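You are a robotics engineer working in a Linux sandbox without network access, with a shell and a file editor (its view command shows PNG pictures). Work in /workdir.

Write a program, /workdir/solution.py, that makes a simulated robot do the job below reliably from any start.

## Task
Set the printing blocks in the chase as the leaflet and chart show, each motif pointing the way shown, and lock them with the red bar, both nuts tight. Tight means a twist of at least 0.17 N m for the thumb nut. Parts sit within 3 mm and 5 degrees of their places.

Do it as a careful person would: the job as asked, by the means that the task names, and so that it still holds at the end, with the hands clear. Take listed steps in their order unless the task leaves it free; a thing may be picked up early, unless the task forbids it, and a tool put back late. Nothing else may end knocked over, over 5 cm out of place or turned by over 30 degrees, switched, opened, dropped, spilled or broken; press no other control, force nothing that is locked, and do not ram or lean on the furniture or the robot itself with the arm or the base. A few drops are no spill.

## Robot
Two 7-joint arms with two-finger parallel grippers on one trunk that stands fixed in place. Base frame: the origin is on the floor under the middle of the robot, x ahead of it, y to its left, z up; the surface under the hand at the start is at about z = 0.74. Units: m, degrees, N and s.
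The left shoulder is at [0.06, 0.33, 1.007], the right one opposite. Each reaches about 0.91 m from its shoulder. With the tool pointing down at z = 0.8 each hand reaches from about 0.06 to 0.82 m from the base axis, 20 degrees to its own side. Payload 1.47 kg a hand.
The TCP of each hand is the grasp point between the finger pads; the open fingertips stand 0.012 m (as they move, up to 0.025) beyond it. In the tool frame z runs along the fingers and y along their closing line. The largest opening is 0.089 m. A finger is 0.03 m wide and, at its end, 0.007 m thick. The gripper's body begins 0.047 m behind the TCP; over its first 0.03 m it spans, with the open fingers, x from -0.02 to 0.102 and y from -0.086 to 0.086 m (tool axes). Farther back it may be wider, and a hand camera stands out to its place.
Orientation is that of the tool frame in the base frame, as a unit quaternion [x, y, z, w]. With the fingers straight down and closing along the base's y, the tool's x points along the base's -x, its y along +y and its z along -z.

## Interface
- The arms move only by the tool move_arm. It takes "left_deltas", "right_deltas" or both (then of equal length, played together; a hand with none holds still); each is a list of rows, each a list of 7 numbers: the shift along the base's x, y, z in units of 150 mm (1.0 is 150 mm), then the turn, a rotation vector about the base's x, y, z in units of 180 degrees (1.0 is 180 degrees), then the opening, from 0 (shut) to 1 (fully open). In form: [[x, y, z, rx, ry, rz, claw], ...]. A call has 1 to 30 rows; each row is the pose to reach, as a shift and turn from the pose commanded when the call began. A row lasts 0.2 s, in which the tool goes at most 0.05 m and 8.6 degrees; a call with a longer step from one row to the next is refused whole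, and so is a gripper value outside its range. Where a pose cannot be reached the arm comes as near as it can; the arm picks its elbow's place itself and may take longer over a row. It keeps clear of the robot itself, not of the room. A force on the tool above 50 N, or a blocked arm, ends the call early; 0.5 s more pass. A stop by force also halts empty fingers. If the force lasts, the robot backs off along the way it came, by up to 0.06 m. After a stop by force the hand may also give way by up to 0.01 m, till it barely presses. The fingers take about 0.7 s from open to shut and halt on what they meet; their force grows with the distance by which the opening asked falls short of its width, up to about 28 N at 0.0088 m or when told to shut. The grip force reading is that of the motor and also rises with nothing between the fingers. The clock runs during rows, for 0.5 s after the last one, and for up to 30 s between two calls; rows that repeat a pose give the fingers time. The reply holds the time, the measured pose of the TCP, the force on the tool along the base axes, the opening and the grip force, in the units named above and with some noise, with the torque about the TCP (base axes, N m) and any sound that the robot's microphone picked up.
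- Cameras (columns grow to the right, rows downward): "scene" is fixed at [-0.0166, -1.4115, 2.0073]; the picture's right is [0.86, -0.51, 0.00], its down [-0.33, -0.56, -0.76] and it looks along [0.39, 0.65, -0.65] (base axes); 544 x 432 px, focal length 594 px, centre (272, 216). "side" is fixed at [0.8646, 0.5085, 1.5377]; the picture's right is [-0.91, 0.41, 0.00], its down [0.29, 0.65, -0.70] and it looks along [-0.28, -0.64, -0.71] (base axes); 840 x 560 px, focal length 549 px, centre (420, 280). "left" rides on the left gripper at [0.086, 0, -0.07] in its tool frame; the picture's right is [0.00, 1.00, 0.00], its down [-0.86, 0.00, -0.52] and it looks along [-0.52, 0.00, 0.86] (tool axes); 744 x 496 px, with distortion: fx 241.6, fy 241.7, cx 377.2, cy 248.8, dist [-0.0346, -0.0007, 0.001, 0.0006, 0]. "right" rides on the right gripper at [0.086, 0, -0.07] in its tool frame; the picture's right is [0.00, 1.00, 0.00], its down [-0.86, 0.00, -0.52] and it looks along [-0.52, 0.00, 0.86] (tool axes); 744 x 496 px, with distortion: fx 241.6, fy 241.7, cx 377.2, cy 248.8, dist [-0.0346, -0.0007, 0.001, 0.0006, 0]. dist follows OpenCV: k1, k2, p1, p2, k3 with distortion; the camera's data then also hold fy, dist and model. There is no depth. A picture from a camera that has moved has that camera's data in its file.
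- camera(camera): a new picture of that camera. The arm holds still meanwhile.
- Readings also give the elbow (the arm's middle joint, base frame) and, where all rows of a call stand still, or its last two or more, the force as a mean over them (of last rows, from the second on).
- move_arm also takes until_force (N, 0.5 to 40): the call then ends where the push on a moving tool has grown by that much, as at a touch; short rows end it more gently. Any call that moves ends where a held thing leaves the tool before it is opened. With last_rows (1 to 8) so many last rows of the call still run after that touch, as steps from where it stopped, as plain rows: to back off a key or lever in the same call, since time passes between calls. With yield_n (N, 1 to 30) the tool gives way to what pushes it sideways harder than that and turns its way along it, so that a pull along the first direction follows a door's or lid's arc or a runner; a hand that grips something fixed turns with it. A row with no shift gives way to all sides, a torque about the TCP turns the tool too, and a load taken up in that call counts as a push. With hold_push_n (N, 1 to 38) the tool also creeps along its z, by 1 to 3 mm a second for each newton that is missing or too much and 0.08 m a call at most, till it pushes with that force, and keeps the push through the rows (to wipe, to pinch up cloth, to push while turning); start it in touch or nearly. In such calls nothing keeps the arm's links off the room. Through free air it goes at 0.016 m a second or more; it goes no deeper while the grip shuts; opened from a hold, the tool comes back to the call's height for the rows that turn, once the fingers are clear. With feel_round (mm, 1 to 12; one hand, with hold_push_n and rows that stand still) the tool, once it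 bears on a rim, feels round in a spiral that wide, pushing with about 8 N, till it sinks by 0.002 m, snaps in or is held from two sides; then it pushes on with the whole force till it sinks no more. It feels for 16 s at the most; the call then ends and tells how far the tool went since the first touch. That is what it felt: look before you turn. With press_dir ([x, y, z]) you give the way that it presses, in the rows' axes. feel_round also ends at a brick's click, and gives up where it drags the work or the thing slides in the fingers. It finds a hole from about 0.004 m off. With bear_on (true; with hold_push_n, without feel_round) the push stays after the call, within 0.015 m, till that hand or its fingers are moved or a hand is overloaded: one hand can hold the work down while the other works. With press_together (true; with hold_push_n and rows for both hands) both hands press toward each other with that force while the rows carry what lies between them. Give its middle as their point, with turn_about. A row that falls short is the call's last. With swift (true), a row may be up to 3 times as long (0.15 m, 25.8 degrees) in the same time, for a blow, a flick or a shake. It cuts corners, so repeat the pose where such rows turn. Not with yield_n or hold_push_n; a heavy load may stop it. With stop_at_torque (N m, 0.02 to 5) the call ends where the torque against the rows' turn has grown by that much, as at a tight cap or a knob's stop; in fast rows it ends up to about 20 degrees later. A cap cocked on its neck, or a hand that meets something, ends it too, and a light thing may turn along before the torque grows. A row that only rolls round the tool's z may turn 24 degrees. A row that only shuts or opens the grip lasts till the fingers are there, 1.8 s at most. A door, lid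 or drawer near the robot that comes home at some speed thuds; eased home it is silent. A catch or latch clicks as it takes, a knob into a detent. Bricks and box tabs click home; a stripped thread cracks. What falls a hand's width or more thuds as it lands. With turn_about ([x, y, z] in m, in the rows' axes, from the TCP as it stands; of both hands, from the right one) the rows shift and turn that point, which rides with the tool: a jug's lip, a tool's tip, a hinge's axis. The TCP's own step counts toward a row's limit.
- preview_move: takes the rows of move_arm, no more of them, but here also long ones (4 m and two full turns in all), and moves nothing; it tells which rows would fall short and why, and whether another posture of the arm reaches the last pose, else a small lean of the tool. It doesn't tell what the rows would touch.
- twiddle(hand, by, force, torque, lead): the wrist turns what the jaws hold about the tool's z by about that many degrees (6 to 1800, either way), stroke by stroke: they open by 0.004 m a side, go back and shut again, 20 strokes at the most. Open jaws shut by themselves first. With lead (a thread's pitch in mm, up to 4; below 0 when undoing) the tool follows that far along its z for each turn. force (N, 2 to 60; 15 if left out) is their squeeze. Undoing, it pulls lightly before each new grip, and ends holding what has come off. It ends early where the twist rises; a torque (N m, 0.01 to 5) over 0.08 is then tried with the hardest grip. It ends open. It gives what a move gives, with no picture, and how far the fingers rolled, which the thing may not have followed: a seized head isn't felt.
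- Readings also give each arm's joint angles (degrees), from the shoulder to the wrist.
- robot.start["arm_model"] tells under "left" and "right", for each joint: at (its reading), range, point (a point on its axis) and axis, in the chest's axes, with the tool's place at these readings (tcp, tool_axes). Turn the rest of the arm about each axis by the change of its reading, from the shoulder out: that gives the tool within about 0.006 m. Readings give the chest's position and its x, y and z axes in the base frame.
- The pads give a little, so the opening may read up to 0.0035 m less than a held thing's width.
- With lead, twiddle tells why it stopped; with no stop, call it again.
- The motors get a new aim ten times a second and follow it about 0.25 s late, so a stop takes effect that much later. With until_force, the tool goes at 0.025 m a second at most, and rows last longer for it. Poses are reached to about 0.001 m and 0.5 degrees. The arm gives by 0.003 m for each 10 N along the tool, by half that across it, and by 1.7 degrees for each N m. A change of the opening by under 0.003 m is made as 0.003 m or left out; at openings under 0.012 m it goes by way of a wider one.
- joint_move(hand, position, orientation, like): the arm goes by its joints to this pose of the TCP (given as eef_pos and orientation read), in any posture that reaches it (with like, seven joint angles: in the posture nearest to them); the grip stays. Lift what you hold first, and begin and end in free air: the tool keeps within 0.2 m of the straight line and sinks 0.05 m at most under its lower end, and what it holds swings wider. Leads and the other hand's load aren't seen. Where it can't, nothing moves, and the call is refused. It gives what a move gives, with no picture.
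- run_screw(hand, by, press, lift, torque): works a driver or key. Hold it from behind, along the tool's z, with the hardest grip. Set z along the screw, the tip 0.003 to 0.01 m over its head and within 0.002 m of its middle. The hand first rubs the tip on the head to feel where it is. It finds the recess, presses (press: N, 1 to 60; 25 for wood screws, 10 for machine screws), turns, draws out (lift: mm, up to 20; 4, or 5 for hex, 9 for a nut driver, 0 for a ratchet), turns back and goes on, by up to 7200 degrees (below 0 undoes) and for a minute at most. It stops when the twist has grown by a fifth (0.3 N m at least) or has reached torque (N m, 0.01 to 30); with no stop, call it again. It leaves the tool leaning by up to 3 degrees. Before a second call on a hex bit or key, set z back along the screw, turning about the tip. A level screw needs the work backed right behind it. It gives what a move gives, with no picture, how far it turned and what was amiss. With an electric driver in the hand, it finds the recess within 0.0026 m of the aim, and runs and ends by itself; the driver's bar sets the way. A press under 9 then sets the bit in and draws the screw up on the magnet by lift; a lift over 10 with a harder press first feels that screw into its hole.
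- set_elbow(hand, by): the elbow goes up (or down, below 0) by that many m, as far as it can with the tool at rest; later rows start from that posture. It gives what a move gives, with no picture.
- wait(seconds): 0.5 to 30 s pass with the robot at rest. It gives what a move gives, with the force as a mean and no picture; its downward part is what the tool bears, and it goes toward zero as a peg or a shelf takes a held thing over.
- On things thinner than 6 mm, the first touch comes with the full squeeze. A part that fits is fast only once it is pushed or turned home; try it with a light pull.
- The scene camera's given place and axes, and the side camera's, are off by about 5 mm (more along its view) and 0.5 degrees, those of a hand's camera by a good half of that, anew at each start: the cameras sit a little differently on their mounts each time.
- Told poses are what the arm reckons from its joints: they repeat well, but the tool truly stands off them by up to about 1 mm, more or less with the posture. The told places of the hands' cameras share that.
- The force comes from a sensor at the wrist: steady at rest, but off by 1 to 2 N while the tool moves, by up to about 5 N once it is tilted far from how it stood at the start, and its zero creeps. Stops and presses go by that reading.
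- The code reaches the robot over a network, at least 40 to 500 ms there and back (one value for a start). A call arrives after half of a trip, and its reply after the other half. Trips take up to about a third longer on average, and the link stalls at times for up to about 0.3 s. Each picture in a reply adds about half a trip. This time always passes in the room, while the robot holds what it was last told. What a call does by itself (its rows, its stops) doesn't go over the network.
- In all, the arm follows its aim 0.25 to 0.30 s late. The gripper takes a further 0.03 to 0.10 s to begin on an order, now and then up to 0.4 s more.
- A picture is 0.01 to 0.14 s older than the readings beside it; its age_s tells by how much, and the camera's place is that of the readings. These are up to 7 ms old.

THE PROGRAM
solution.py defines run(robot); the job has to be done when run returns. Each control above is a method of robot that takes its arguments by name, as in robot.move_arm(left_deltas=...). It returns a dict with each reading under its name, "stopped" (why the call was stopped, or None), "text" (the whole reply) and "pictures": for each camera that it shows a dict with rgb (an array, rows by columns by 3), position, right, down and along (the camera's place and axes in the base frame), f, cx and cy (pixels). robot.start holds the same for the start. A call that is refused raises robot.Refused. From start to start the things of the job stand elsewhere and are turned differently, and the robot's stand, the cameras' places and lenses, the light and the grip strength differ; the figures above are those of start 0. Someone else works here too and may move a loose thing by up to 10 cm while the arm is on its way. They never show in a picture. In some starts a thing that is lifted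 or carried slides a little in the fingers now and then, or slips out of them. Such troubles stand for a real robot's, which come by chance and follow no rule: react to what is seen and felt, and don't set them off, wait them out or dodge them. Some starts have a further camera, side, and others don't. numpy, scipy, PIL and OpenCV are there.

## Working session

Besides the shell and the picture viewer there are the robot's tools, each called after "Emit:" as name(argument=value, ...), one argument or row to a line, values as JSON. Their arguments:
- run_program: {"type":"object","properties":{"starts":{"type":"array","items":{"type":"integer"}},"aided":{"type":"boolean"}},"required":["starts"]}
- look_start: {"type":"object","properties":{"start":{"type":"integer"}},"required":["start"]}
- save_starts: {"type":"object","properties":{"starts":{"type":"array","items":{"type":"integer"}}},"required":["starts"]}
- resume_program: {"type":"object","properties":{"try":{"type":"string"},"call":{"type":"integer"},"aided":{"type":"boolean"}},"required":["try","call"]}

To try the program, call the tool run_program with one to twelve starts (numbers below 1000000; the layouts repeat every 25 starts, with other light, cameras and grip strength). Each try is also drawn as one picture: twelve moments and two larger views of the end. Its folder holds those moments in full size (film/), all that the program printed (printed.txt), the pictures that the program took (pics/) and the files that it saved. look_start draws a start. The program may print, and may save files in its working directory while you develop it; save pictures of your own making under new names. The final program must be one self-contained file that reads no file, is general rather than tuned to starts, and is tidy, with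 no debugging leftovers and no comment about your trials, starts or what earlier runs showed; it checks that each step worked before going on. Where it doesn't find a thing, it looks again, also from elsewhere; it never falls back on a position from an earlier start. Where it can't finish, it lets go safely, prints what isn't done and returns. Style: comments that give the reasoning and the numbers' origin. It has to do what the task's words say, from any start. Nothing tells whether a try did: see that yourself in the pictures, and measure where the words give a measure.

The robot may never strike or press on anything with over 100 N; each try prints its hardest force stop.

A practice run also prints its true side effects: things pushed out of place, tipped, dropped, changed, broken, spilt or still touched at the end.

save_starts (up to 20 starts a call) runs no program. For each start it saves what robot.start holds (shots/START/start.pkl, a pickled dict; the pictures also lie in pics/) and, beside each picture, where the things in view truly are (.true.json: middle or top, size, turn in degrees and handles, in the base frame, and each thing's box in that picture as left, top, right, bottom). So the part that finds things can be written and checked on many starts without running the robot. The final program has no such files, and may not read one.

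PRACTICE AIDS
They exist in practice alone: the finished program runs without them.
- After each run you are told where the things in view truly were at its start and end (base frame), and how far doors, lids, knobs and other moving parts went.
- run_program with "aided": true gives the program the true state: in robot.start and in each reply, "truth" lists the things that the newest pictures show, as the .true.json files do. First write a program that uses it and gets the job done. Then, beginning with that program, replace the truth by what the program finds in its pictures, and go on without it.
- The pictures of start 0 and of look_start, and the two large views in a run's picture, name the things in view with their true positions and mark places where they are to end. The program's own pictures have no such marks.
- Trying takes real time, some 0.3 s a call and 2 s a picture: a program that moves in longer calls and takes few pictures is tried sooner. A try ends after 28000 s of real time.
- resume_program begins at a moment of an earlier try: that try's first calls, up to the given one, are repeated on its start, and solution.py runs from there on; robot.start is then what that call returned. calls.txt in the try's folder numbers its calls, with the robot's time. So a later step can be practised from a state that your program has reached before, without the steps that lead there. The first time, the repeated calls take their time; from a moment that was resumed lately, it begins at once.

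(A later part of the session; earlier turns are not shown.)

Emit:
run_program(
  starts=[175,176,177,178,179,180,181,182,183,184,185,186],
)

```text
start 175: the program ran to its end; ended at 1023 s after 505 calls; force stops 0; side effects: none; picture: runs/037_start175/film.png
truly, at the start (base frame, m): flower block middle [0.801, 0.067, 0.752], turned 141.0 degrees; leaf block middle [0.696, 0.07, 0.752], turned -88.0 degrees; tulip block middle [0.54, -0.382, 0.752], turned 26.0 degrees; half spacer middle [0.757, 0.133, 0.748], turned -173.0 degrees; tulip block middle [0.549, 0.082, 0.752], turned 53.0 degrees; flower block middle [0.718, -0.624, 0.752], turned 138.0 degrees; leaf block middle [0.534, -0.013, 0.752], turned -51.0 degrees; flower block middle [0.524, -0.535, 0.752], turned 142.0 degrees; leaf block middle [0.375, -0.312, 0.752], turned -8.0 degrees; tulip block middle [0.473, 0.055, 0.752], turned 4.0 degrees; half spacer middle [0.782, -0.38, 0.748], turned 142.0 degrees; tulip block middle [0.398, -0.207, 0.752], turned -20.0 degrees; flower block middle [0.614, -0.644, 0.752], turned 139.0 degrees; leaf block middle [0.604, 0.195, 0.752], turned -147.0 degrees; locking bar middle [0.782, -0.167, 0.751], turned -94.0 degrees; thumb nut middle [0.556, 0.287, 0.746], turned -93.0 degrees
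truly, at the end (base frame, m): flower block middle [0.62, -0.293, 0.76], turned 90.0 degrees; leaf block middle [0.64, -0.231, 0.76], turned -90.0 degrees; tulip block middle [0.66, -0.293, 0.76], turned 90.0 degrees; half spacer middle [0.69, -0.293, 0.756], turned -90.0 degrees; tulip block middle [0.66, -0.169, 0.76], turned 90.0 degrees; flower block middle [0.68, -0.231, 0.76], turned 180.0 degrees; leaf block middle [0.64, -0.107, 0.76], turned -90.0 degrees; flower block middle [0.68, -0.107, 0.76], turned 180.0 degrees; leaf block middle [0.58, -0.169, 0.76], turned 90.0 degrees; tulip block middle [0.6, -0.107, 0.76], turned -90.0 degrees; half spacer middle [0.69, -0.169, 0.756], turned -90.0 degrees; tulip block middle [0.6, -0.231, 0.76], turned -90.0 degrees; flower block middle [0.62, -0.169, 0.76], turned -180.0 degrees; leaf block middle [0.58, -0.293, 0.76], turned 90.0 degrees; locking bar middle [0.543, -0.2, 0.759], turned -90.0 degrees; thumb nut middle [0.522, -0.115, 0.764], turned -161.0 degrees
Done.

start 176: the program ran to its end; ended at 978 s after 498 calls; force stops 0; side effects: none; picture: runs/037_start176/film.png
truly, at the start (base frame, m): flower block middle [0.555, 0.253, 0.752], turned 25.0 degrees; leaf block middle [0.748, 0.139, 0.752], turned 83.0 degrees; tulip block middle [0.522, -0.339, 0.752], turned -4.0 degrees; half spacer middle [0.678, 0.341, 0.748], turned 25.0 degrees; tulip block middle [0.767, 0.242, 0.752], turned 166.0 degrees; flower block middle [0.459, -0.253, 0.752], turned -174.0 degrees; leaf block middle [0.425, -0.005, 0.752], turned -39.0 degrees; flower block middle [0.527, -0.478, 0.752], turned 158.0 degrees; leaf block middle [0.448, -0.089, 0.752], turned 141.0 degrees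; tulip block middle [0.565, 0.132, 0.752], turned 157.0 degrees; half spacer middle [0.744, -0.415, 0.748], turned 73.0 degrees; tulip block middle [0.671, -0.293, 0.752], turned 162.0 degrees; flower block middle [0.772, -0.311, 0.752], turned -143.0 degrees; leaf block middle [0.44, 0.262, 0.752], turned 108.0 degrees; locking bar middle [0.762, -0.124, 0.751], turned 91.0 degrees; thumb nut middle [0.687, 0.066, 0.746], turned -125.0 degrees
truly, at the end (base frame, m): flower block middle [0.68, -0.006, 0.76], turned 0.0 degrees; leaf block middle [0.58, -0.193, 0.76], turned 90.0 degrees; tulip block middle [0.6, -0.131, 0.76], turned -90.0 degrees; half spacer middle [0.69, -0.069, 0.756], turned -90.0 degrees; tulip block middle [0.66, -0.193, 0.76], turned 90.0 degrees; flower block middle [0.62, -0.068, 0.76], turned -180.0 degrees; leaf block middle [0.64, -0.007, 0.76], turned -90.0 degrees; flower block middle [0.68, -0.13, 0.76], turned 180.0 degrees; leaf block middle [0.64, -0.131, 0.76], turned -90.0 degrees; tulip block middle [0.6, -0.007, 0.76], turned -90.0 degrees; half spacer middle [0.69, -0.192, 0.756], turned 90.0 degrees; tulip block middle [0.66, -0.068, 0.76], turned 90.0 degrees; flower block middle [0.62, -0.193, 0.76], turned -180.0 degrees; leaf block middle [0.58, -0.069, 0.76], turned 90.0 degrees; locking bar middle [0.542, -0.1, 0.759], turned -90.0 degrees; thumb nut middle [0.522, -0.015, 0.764], turned -112.0 degrees
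Done.

start 177: the program ran to its end; ended at 930 s after 485 calls; force stops 0; side effects: none; picture: runs/037_start177/film.png
truly, at the start (base frame, m): flower block middle [0.654, 0.375, 0.752], turned -59.0 degrees; leaf block middle [0.677, 0.303, 0.752], turned 91.0 degrees; tulip block middle [0.351, -0.135, 0.752], turned 68.0 degrees; half spacer middle [0.396, 0.216, 0.748], turned 0.0 degrees; tulip block middle [0.452, 0.478, 0.752], turned -92.0 degrees; flower block middle [0.363, 0.1, 0.752], turned 156.0 degrees; leaf block middle [0.472, 0.239, 0.752], turned 87.0 degrees; flower block middle [0.56, -0.263, 0.752], turned -148.0 degrees; leaf block middle [0.782, -0.059, 0.752], turned -148.0 degrees; tulip block middle [0.554, 0.412, 0.752], turned -23.0 degrees; half spacer middle [0.714, -0.134, 0.748], turned 87.0 degrees; tulip block middle [0.586, -0.111, 0.752], turned -124.0 degrees; flower block middle [0.785, -0.302, 0.752], turned -12.0 degrees; leaf block middle [0.784, 0.419, 0.752], turned 97.0 degrees; locking bar middle [0.794, 0.1, 0.751], turned -90.0 degrees; thumb nut middle [0.585, 0.292, 0.746], turned 15.0 degrees
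truly, at the end (base frame, m): flower block middle [0.68, 0.193, 0.76], turned -90.0 degrees; leaf block middle [0.64, 0.193, 0.76], turned -90.0 degrees; tulip block middle [0.66, 0.008, 0.76], turned 90.0 degrees; half spacer middle [0.69, 0.131, 0.756], turned -90.0 degrees; tulip block middle [0.599, 0.194, 0.76], turned -90.0 degrees; flower block middle [0.62, 0.131, 0.76], turned -180.0 degrees; leaf block middle [0.58, 0.131, 0.76], turned 90.0 degrees; flower block middle [0.68, 0.07, 0.76], turned -180.0 degrees; leaf block middle [0.64, 0.07, 0.76], turned -90.0 degrees; tulip block middle [0.66, 0.131, 0.76], turned 90.0 degrees; half spacer middle [0.69, 0.008, 0.756], turned 90.0 degrees; tulip block middle [0.6, 0.07, 0.76], turned -90.0 degrees; flower block middle [0.62, 0.008, 0.76], turned 0.0 degrees; leaf block middle [0.58, 0.007, 0.76], turned 90.0 degrees; locking bar middle [0.543, 0.1, 0.759], turned -90.0 degrees; thumb nut middle [0.522, 0.185, 0.764], turned 30.0 degrees
Done.

start 178: the program ran to its end; ended at 932 s after 489 calls; force stops 0; side effects: none; picture: runs/037_start178/film.png
truly, at the start (base frame, m): flower block middle [0.61, 0.232, 0.752], turned -151.0 degrees; leaf block middle [0.705, 0.318, 0.752], turned 21.0 degrees; tulip block middle [0.783, -0.271, 0.752], turned -169.0 degrees; half spacer middle [0.438, 0.115, 0.748], turned -23.0 degrees; tulip block middle [0.709, 0.17, 0.752], turned -82.0 degrees; flower block middle [0.392, -0.105, 0.752], turned 51.0 degrees; leaf block middle [0.791, 0.273, 0.752], turned -93.0 degrees; flower block middle [0.551, -0.448, 0.752], turned -71.0 degrees; leaf block middle [0.47, -0.075, 0.752], turned 95.0 degrees; tulip block middle [0.515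, 0.17, 0.752], turned 61.0 degrees; half spacer middle [0.681, -0.174, 0.748], turned -56.0 degrees; tulip block middle [0.783, -0.174, 0.752], turned 12.0 degrees; flower block middle [0.372, -0.189, 0.752], turned 38.0 degrees; leaf block middle [0.571, 0.436, 0.752], turned 65.0 degrees; locking bar middle [0.765, -0.006, 0.751], turned -86.0 degrees; thumb nut middle [0.478, 0.255, 0.746], turned -126.0 degrees
truly, at the end (base frame, m): flower block middle [0.68, 0.093, 0.76], turned -180.0 degrees; leaf block middle [0.64, 0.093, 0.76], turned -90.0 degrees; tulip block middle [0.6, -0.031, 0.76], turned -90.0 degrees; half spacer middle [0.69, 0.031, 0.756], turned -90.0 degrees; tulip block middle [0.6, 0.093, 0.76], turned -90.0 degrees; flower block middle [0.62, 0.031, 0.76], turned 90.0 degrees; leaf block middle [0.64, -0.031, 0.76], turned -90.0 degrees; flower block middle [0.62, -0.093, 0.76], turned -90.0 degrees; leaf block middle [0.58, -0.093, 0.76], turned 90.0 degrees; tulip block middle [0.66, 0.031, 0.76], turned 90.0 degrees; half spacer middle [0.69, -0.093, 0.756], turned 90.0 degrees; tulip block middle [0.66, -0.093, 0.76], turned 90.0 degrees; flower block middle [0.68, -0.031, 0.76], turned 0.0 degrees; leaf block middle [0.58, 0.031, 0.76], turned 90.0 degrees; locking bar middle [0.543, 0.001, 0.759], turned -90.0 degrees; thumb nut middle [0.522, 0.085, 0.764], turned -109.0 degrees
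Done.

start 179: the program ran to its end; ended at 1071 s after 547 calls; force stops 0; side effects: none; picture: runs/037_start179/film.png
truly, at the start (base frame, m): flower block middle [0.473, -0.138, 0.752], turned 116.0 degrees; leaf block middle [0.596, 0.047, 0.752], turned -152.0 degrees; tulip block middle [0.423, -0.346, 0.752], turned -16.0 degrees; half spacer middle [0.38, -0.147, 0.748], turned 108.0 degrees; tulip block middle [0.786, 0.1, 0.752], turned 7.0 degrees; flower block middle [0.594, -0.516, 0.752], turned 140.0 degrees; leaf block middle [0.591, -0.022, 0.752], turned 103.0 degrees; flower block middle [0.777, -0.41, 0.752], turned 104.0 degrees; leaf block middle [0.76, -0.472, 0.752], turned -82.0 degrees; tulip block middle [0.643, 0.28, 0.752], turned 55.0 degrees; half spacer middle [0.687, -0.494, 0.748], turned 167.0 degrees; tulip block middle [0.423, -0.265, 0.752], turned 174.0 degrees; flower block middle [0.594, -0.654, 0.752], turned 85.0 degrees; leaf block middle [0.359, -0.058, 0.752], turned -48.0 degrees; locking bar middle [0.778, -0.143, 0.751], turned 105.0 degrees; thumb nut middle [0.694, 0.11, 0.746], turned -80.0 degrees
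truly, at the end (base frame, m): flower block middle [0.68, -0.106, 0.76], turned 90.0 degrees; leaf block middle [0.58, -0.169, 0.76], turned 90.0 degrees; tulip block middle [0.6, -0.106, 0.76], turned -90.0 degrees; half spacer middle [0.69, -0.168, 0.756], turned 90.0 degrees; tulip block middle [0.66, -0.293, 0.76], turned 90.0 degrees; flower block middle [0.62, -0.168, 0.76], turned -180.0 degrees; leaf block middle [0.58, -0.293, 0.76], turned 90.0 degrees; flower block middle [0.62, -0.293, 0.76], turned 90.0 degrees; leaf block middle [0.64, -0.231, 0.76], turned -90.0 degrees; tulip block middle [0.6, -0.23, 0.76], turned -90.0 degrees; half spacer middle [0.69, -0.292, 0.756], turned -90.0 degrees; tulip block middle [0.66, -0.168, 0.76], turned 90.0 degrees; flower block middle [0.68, -0.23, 0.76], turned 90.0 degrees; leaf block middle [0.64, -0.106, 0.76], turned -90.0 degrees; locking bar middle [0.542, -0.199, 0.759], turned -90.0 degrees; thumb nut middle [0.522, -0.115, 0.764], turned 176.0 degrees
the leaf of column 1: stopped in row 11 (right hand): the held thing left the tool; the commanded pose is now the measured one
Done.

start 180: the program ran to its end; ended at 1386 s after 779 calls; force stops 0; side effects: none; picture: runs/037_start180/film.png
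truly, at the start (base frame, m): flower block middle [0.615, 0.255, 0.752], turned 27.0 degrees; leaf block middle [0.421, 0.428, 0.752], turned -9.0 degrees; tulip block middle [0.667, -0.224, 0.752], turned 103.0 degrees; half spacer middle [0.807, 0.211, 0.748], turned 77.0 degrees; tulip block middle [0.57, 0.166, 0.752], turned 131.0 degrees; flower block middle [0.81, -0.395, 0.752], turned 112.0 degrees; leaf block middle [0.677, 0.171, 0.752], turned -164.0 degrees; flower block middle [0.556, -0.487, 0.752], turned 96.0 degrees; leaf block middle [0.806, -0.299, 0.752], turned 76.0 degrees; tulip block middle [0.74, 0.311, 0.752], turned 134.0 degrees; half spacer middle [0.618, -0.376, 0.748], turned 102.0 degrees; tulip block middle [0.582, -0.304, 0.752], turned -35.0 degrees; flower block middle [0.33, -0.248, 0.752], turned 78.0 degrees; leaf block middle [0.717, 0.434, 0.752], turned 160.0 degrees; locking bar middle [0.781, 0.016, 0.751], turned -80.0 degrees; thumb nut middle [0.747, 0.183, 0.746], turned 101.0 degrees
truly, at the end (base frame, m): flower block middle [0.68, 0.093, 0.76], turned 0.0 degrees; leaf block middle [0.64, 0.093, 0.76], turned -90.0 degrees; tulip block middle [0.66, -0.093, 0.76], turned 90.0 degrees; half spacer middle [0.69, -0.092, 0.756], turned 90.0 degrees; tulip block middle [0.6, 0.093, 0.76], turned -90.0 degrees; flower block middle [0.62, -0.093, 0.76], turned 90.0 degrees; leaf block middle [0.64, -0.031, 0.76], turned -90.0 degrees; flower block middle [0.68, -0.03, 0.76], turned 90.0 degrees; leaf block middle [0.58, -0.092, 0.76], turned 90.0 degrees; tulip block middle [0.66, 0.031, 0.76], turned 90.0 degrees; half spacer middle [0.69, 0.032, 0.756], turned -90.0 degrees; tulip block middle [0.6, -0.03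, 0.76], turned -90.0 degrees; flower block middle [0.62, 0.031, 0.76], turned 180.0 degrees; leaf block middle [0.58, 0.031, 0.76], turned 90.0 degrees; locking bar middle [0.542, 0.0, 0.759], turned -90.0 degrees; thumb nut middle [0.522, 0.085, 0.764], turned 80.0 degrees
the spacer of column 2: stopped in row 19 (right hand): the held thing left the tool; the commanded pose is now the measured one
the spacer of column 2: stopped in row 5 (right hand): the held thing left the tool; the commanded pose is now the measured one
the tulip of column 4: stopped in row 6 (right hand): the held thing left the tool; the commanded pose is now the measured one
the left nut: stopped in row 11 (left hand): the held thing left the tool; the commanded pose is now the measured one
Done.

start 181: the program ran to its end; ended at 832 s after 469 calls; force stops 0; side effects: none; picture: runs/037_start181/film.png
truly, at the start (base frame, m): flower block middle [0.484, -0.093, 0.752], turned 179.0 degrees; leaf block middle [0.794, 0.179, 0.752], turned 101.0 degrees; tulip block middle [0.51, -0.489, 0.752], turned -133.0 degrees; half spacer middle [0.503, 0.05, 0.748], turned -54.0 degrees; tulip block middle [0.657, 0.407, 0.752], turned -111.0 degrees; flower block middle [0.465, -0.299, 0.752], turned 20.0 degrees; leaf block middle [0.584, 0.28, 0.752], turned 138.0 degrees; flower block middle [0.631, -0.443, 0.752], turned 138.0 degrees; leaf block middle [0.605, -0.246, 0.752], turned -130.0 degrees; tulip block middle [0.581, 0.188, 0.752], turned -123.0 degrees; half spacer middle [0.643, -0.371, 0.748], turned -119.0 degrees; tulip block middle [0.713, -0.506, 0.752], turned -163.0 degrees; flower block middle [0.554, -0.314, 0.752], turned 85.0 degrees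; leaf block middle [0.6, 0.115, 0.752], turned 80.0 degrees; locking bar middle [0.854, -0.01, 0.751], turned -90.0 degrees; thumb nut middle [0.415, 0.132, 0.746], turned 89.0 degrees
truly, at the end (base frame, m): flower block middle [0.73, 0.043, 0.76], turned 180.0 degrees; leaf block middle [0.629, -0.143, 0.76], turned 90.0 degrees; tulip block middle [0.65, -0.08, 0.76], turned -90.0 degrees; half spacer middle [0.74, -0.018, 0.756], turned -90.0 degrees; tulip block middle [0.65, 0.043, 0.76], turned -90.0 degrees; flower block middle [0.67, -0.018, 0.76], turned 0.0 degrees; leaf block middle [0.69, 0.043, 0.76], turned -90.0 degrees; flower block middle [0.67, -0.142, 0.76], turned -180.0 degrees; leaf block middle [0.69, -0.08, 0.76], turned -90.0 degrees; tulip block middle [0.71, -0.019, 0.76], turned 90.0 degrees; half spacer middle [0.74, -0.142, 0.756], turned -90.0 degrees; tulip block middle [0.71, -0.142, 0.76], turned 90.0 degrees; flower block middle [0.73, -0.081, 0.76], turned 90.0 degrees; leaf block middle [0.63, -0.019, 0.76], turned 90.0 degrees; locking bar middle [0.592, -0.05, 0.759], turned -90.0 degrees; thumb nut middle [0.572, 0.035, 0.764], turned 86.0 degrees
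Done.

start 182: the program ran to its end; ended at 986 s after 515 calls; force stops 0; side effects: none; picture: runs/037_start182/film.png
truly, at the start (base frame, m): flower block middle [0.416, 0.193, 0.752], turned -154.0 degrees; leaf block middle [0.702, 0.006, 0.752], turned 123.0 degrees; tulip block middle [0.68, -0.633, 0.752], turned -98.0 degrees; half spacer middle [0.534, 0.032, 0.748], turned 179.0 degrees; tulip block middle [0.486, 0.118, 0.752], turned 3.0 degrees; flower block middle [0.663, -0.397, 0.752], turned -161.0 degrees; leaf block middle [0.435, -0.115, 0.752], turned -4.0 degrees; flower block middle [0.686, -0.566, 0.752], turned 78.0 degrees; leaf block middle [0.767, -0.497, 0.752], turned -131.0 degrees; tulip block middle [0.789, 0.01, 0.752], turned 89.0 degrees; half spacer middle [0.627, -0.525, 0.748], turned -51.0 degrees; tulip block middle [0.457, -0.267, 0.752], turned 109.0 degrees; flower block middle [0.354, -0.217, 0.752], turned -140.0 degrees; leaf block middle [0.353, -0.039, 0.752], turned 11.0 degrees; locking bar middle [0.798, -0.168, 0.751], turned -84.0 degrees; thumb nut middle [0.591, 0.214, 0.746], turned 48.0 degrees
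truly, at the end (base frame, m): flower block middle [0.68, -0.106, 0.76], turned -180.0 degrees; leaf block middle [0.58, -0.292, 0.76], turned 90.0 degrees; tulip block middle [0.6, -0.231, 0.76], turned -90.0 degrees; half spacer middle [0.69, -0.168, 0.756], turned -90.0 degrees; tulip block middle [0.6, -0.106, 0.76], turned -90.0 degrees; flower block middle [0.68, -0.23, 0.76], turned -180.0 degrees; leaf block middle [0.58, -0.168, 0.76], turned 90.0 degrees; flower block middle [0.62, -0.293, 0.76], turned 90.0 degrees; leaf block middle [0.64, -0.231, 0.76], turned -90.0 degrees; tulip block middle [0.66, -0.292, 0.76], turned 90.0 degrees; half spacer middle [0.69, -0.292, 0.756], turned 90.0 degrees; tulip block middle [0.66, -0.168, 0.76], turned 90.0 degrees; flower block middle [0.62, -0.169, 0.76], turned -180.0 degrees; leaf block middle [0.64, -0.106, 0.76], turned -90.0 degrees; locking bar middle [0.542, -0.2, 0.759], turned -90.0 degrees; thumb nut middle [0.522, -0.115, 0.764], turned -9.0 degrees
the spacer of column 4: the part isn't in the fingers as it should be
Done.

start 183: the program ran to its end; ended at 908 s after 466 calls; force stops 0; side effects: none; picture: runs/037_start183/film.png
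truly, at the start (base frame, m): flower block middle [0.647, 0.367, 0.752], turned 137.0 degrees; leaf block middle [0.73, 0.152, 0.752], turned -81.0 degrees; tulip block middle [0.405, -0.07, 0.752], turned -40.0 degrees; half spacer middle [0.58, 0.278, 0.748], turned 79.0 degrees; tulip block middle [0.687, 0.441, 0.752], turned -75.0 degrees; flower block middle [0.692, -0.266, 0.752], turned -35.0 degrees; leaf block middle [0.459, 0.344, 0.752], turned 19.0 degrees; flower block middle [0.819, -0.334, 0.752], turned 27.0 degrees; leaf block middle [0.37, -0.205, 0.752], turned -21.0 degrees; tulip block middle [0.457, 0.078, 0.752], turned -39.0 degrees; half spacer middle [0.532, -0.301, 0.748], turned -25.0 degrees; tulip block middle [0.601, -0.406, 0.752], turned 0.0 degrees; flower block middle [0.513, -0.176, 0.752], turned -28.0 degrees; leaf block middle [0.774, 0.223, 0.752], turned 44.0 degrees; locking bar middle [0.771, -0.003, 0.751], turned -93.0 degrees; thumb nut middle [0.514, 0.151, 0.746], turned -122.0 degrees
truly, at the end (base frame, m): flower block middle [0.68, 0.093, 0.76], turned 90.0 degrees; leaf block middle [0.64, -0.031, 0.76], turned -90.0 degrees; tulip block middle [0.6, -0.031, 0.76], turned -90.0 degrees; half spacer middle [0.69, 0.031, 0.756], turned -90.0 degrees; tulip block middle [0.6, 0.093, 0.76], turned -90.0 degrees; flower block middle [0.68, -0.031, 0.76], turned 0.0 degrees; leaf block middle [0.64, 0.093, 0.76], turned -90.0 degrees; flower block middle [0.62, -0.093, 0.76], turned 0.0 degrees; leaf block middle [0.58, 0.031, 0.76], turned 90.0 degrees; tulip block middle [0.66, 0.031, 0.76], turned 90.0 degrees; half spacer middle [0.69, -0.093, 0.756], turned 90.0 degrees; tulip block middle [0.66, -0.093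, 0.76], turned 90.0 degrees; flower block middle [0.62, 0.031, 0.76], turned 0.0 degrees; leaf block middle [0.58, -0.093, 0.76], turned 90.0 degrees; locking bar middle [0.542, 0.0, 0.759], turned -90.0 degrees; thumb nut middle [0.522, 0.085, 0.764], turned -35.0 degrees
Done.

start 184: the program ran to its end; ended at 1145 s after 716 calls; force stops 0; side effects: none; picture: runs/037_start184/film.png
truly, at the start (base frame, m): flower block middle [0.574, 0.265, 0.752], turned 133.0 degrees; leaf block middle [0.369, 0.077, 0.752], turned -66.0 degrees; tulip block middle [0.813, -0.279, 0.752], turned -100.0 degrees; half spacer middle [0.506, 0.217, 0.748], turned -14.0 degrees; tulip block middle [0.664, 0.136, 0.752], turned 93.0 degrees; flower block middle [0.577, -0.561, 0.752], turned 1.0 degrees; leaf block middle [0.717, 0.264, 0.752], turned -104.0 degrees; flower block middle [0.625, -0.313, 0.752], turned -7.0 degrees; leaf block middle [0.506, -0.338, 0.752], turned -23.0 degrees; tulip block middle [0.687, 0.198, 0.752], turned -95.0 degrees; half spacer middle [0.389, -0.332, 0.748], turned 38.0 degrees; tulip block middle [0.416, -0.222, 0.752], turned -133.0 degrees; flower block middle [0.733, -0.268, 0.752], turned 132.0 degrees; leaf block middle [0.465, -0.092, 0.752], turned 72.0 degrees; locking bar middle [0.801, -0.092, 0.751], turned -95.0 degrees; thumb nut middle [0.513, 0.139, 0.746], turned -124.0 degrees
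truly, at the end (base frame, m): flower block middle [0.68, -0.007, 0.76], turned 90.0 degrees; leaf block middle [0.64, -0.131, 0.76], turned -90.0 degrees; tulip block middle [0.66, -0.193, 0.76], turned 90.0 degrees; half spacer middle [0.69, -0.069, 0.756], turned 90.0 degrees; tulip block middle [0.66, -0.069, 0.76], turned 90.0 degrees; flower block middle [0.62, -0.193, 0.76], turned 0.0 degrees; leaf block middle [0.64, -0.007, 0.76], turned -90.0 degrees; flower block middle [0.68, -0.131, 0.76], turned 0.0 degrees; leaf block middle [0.58, -0.193, 0.76], turned 90.0 degrees; tulip block middle [0.6, -0.007, 0.76], turned -90.0 degrees; half spacer middle [0.69, -0.193, 0.756], turned 90.0 degrees; tulip block middle [0.6, -0.131, 0.76], turned -90.0 degrees; flower block middle [0.62, -0.069, 0.76], turned 90.0 degrees; leaf block middle [0.58, -0.069, 0.76], turned 90.0 degrees; locking bar middle [0.542, -0.1, 0.759], turned -90.0 degrees; thumb nut middle [0.522, -0.015, 0.764], turned -130.0 degrees
the spacer of column 4: stopped in row 7 (right hand): the held thing left the tool; the commanded pose is now the measured one
the flower of column 1: the flower isn't where it was
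the flower of column 1: stopped in row 7 (left hand): the held thing left the tool; the commanded pose is now the measured one
the flower of column 1: stopped in row 1 (left hand): the held thing left the tool; the commanded pose is now the measured one
Done.

start 185: the program ran to its end; ended at 923 s after 484 calls; force stops 0; side effects: none; picture: runs/037_start185/film.png
truly, at the start (base frame, m): flower block middle [0.758, 0.256, 0.752], turned -47.0 degrees; leaf block middle [0.686, 0.192, 0.752], turned 16.0 degrees; tulip block middle [0.348, -0.328, 0.752], turned -15.0 degrees; half spacer middle [0.616, 0.29, 0.748], turned 101.0 degrees; tulip block middle [0.707, 0.466, 0.752], turned -155.0 degrees; flower block middle [0.569, -0.183, 0.752], turned -24.0 degrees; leaf block middle [0.747, 0.107, 0.752], turned 174.0 degrees; flower block middle [0.343, -0.164, 0.752], turned -52.0 degrees; leaf block middle [0.811, -0.308, 0.752], turned 12.0 degrees; tulip block middle [0.352, 0.32, 0.752], turned -86.0 degrees; half spacer middle [0.539, -0.407, 0.748], turned 87.0 degrees; tulip block middle [0.475, -0.102, 0.752], turned 116.0 degrees; flower block middle [0.652, -0.262, 0.752], turned 102.0 degrees; leaf block middle [0.453, 0.128, 0.752], turned 30.0 degrees; locking bar middle [0.78, -0.095, 0.751], turned -78.0 degrees; thumb nut middle [0.581, 0.369, 0.746], turned 146.0 degrees
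truly, at the end (base frame, m): flower block middle [0.68, 0.093, 0.76], turned 0.0 degrees; leaf block middle [0.64, 0.093, 0.76], turned -90.0 degrees; tulip block middle [0.66, -0.093, 0.76], turned 90.0 degrees; half spacer middle [0.69, 0.031, 0.756], turned 90.0 degrees; tulip block middle [0.6, 0.093, 0.76], turned -90.0 degrees; flower block middle [0.68, -0.03, 0.76], turned 0.0 degrees; leaf block middle [0.64, -0.031, 0.76], turned -90.0 degrees; flower block middle [0.62, 0.031, 0.76], turned 0.0 degrees; leaf block middle [0.58, -0.093, 0.76], turned 90.0 degrees; tulip block middle [0.6, -0.031, 0.76], turned -90.0 degrees; half spacer middle [0.69, -0.092, 0.756], turned -90.0 degrees; tulip block middle [0.66, 0.031, 0.76], turned 90.0 degrees; flower block middle [0.62, -0.092, 0.76], turned 90.0 degrees; leaf block middle [0.58, 0.031, 0.76], turned 90.0 degrees; locking bar middle [0.542, 0.0, 0.759], turned -90.0 degrees; thumb nut middle [0.522, 0.085, 0.764], turned 79.0 degrees
Done.

start 186: the program ran to its end; ended at 1129 s after 538 calls; force stops 0; side effects: none; picture: runs/037_start186/film.png
truly, at the start (base frame, m): flower block middle [0.706, 0.155, 0.752], turned 119.0 degrees; leaf block middle [0.798, 0.104, 0.752], turned 35.0 degrees; tulip block middle [0.333, -0.313, 0.752], turned 109.0 degrees; half spacer middle [0.579, 0.163, 0.748], turned 56.0 degrees; tulip block middle [0.559, 0.277, 0.752], turned 49.0 degrees; flower block middle [0.427, -0.232, 0.752], turned 130.0 degrees; leaf block middle [0.679, 0.055, 0.752], turned 157.0 degrees; flower block middle [0.634, -0.487, 0.752], turned 34.0 degrees; leaf block middle [0.708, -0.271, 0.752], turned 69.0 degrees; tulip block middle [0.513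, 0.072, 0.752], turned 75.0 degrees; half spacer middle [0.559, -0.275, 0.748], turned 136.0 degrees; tulip block middle [0.782, -0.298, 0.752], turned 152.0 degrees; flower block middle [0.571, -0.366, 0.752], turned 96.0 degrees; leaf block middle [0.757, 0.258, 0.752], turned -15.0 degrees; locking bar middle [0.778, -0.078, 0.751], turned -87.0 degrees; thumb nut middle [0.676, 0.248, 0.746], turned -151.0 degrees
truly, at the end (base frame, m): flower block middle [0.68, -0.007, 0.76], turned 0.0 degrees; leaf block middle [0.58, -0.192, 0.76], turned 90.0 degrees; tulip block middle [0.6, -0.13, 0.76], turned -90.0 degrees; half spacer middle [0.69, -0.068, 0.756], turned 90.0 degrees; tulip block middle [0.66, -0.069, 0.76], turned 90.0 degrees; flower block middle [0.62, -0.069, 0.76], turned -180.0 degrees; leaf block middle [0.64, -0.131, 0.76], turned -90.0 degrees; flower block middle [0.62, -0.193, 0.76], turned 90.0 degrees; leaf block middle [0.58, -0.068, 0.76], turned 90.0 degrees; tulip block middle [0.6, -0.006, 0.76], turned -90.0 degrees; half spacer middle [0.69, -0.193, 0.756], turned -90.0 degrees; tulip block middle [0.66, -0.193, 0.76], turned 90.0 degrees; flower block middle [0.68, -0.131, 0.76], turned 90.0 degrees; leaf block middle [0.64, -0.007, 0.76], turned -90.0 degrees; locking bar middle [0.542, -0.1, 0.759], turned -90.0 degrees; thumb nut middle [0.522, -0.015, 0.764], turned -139.0 degrees
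the leaf of column 2: the leaf isn't where it was
Done.
```

```bash
cd /workdir && md5sum solution.py && cp solution.py backup/solution_037.py && cd dev && cat ends.py && python ends.py 037
```

```text
a35f5dc4748011be3d16f4c151f271b4  solution.py
from common import *
import re
batch=sys.argv[1]
ys=dict(x.split(':') for x in sys.argv[2:])
ims=[]
for d in sorted(glob.glob(f'/workdir/runs/{batch}_start*')):
    s=d.split('start')[1]
    fs=sorted((f for f in glob.glob(d+'/pics/*.png')),key=lambda f:int(os.path.basename(f).split('_')[0]))
    n=[int(os.path.basename(f).split('_')[0]) for f in fs]
    after=[fs[i] for i in range(1,len(fs)) if n[i]-n[i-1]>50][-2:]
    for f in after:
        im=cv2.imread(f)[...,::-1]
        c=im[165:305,302:452]
        c=cv2.resize(c,None,fx=1.7,fy=1.7,interpolation=cv2.INTER_CUBIC).copy()
        cv2.putText(c,s+' '+os.path.basename(f)[:-4],(3,14),0,.5,(255,255,255),1)
        ims.append(c)
sheet(ims,6,'/tmp/a.png'); print(len(ims))
24
```

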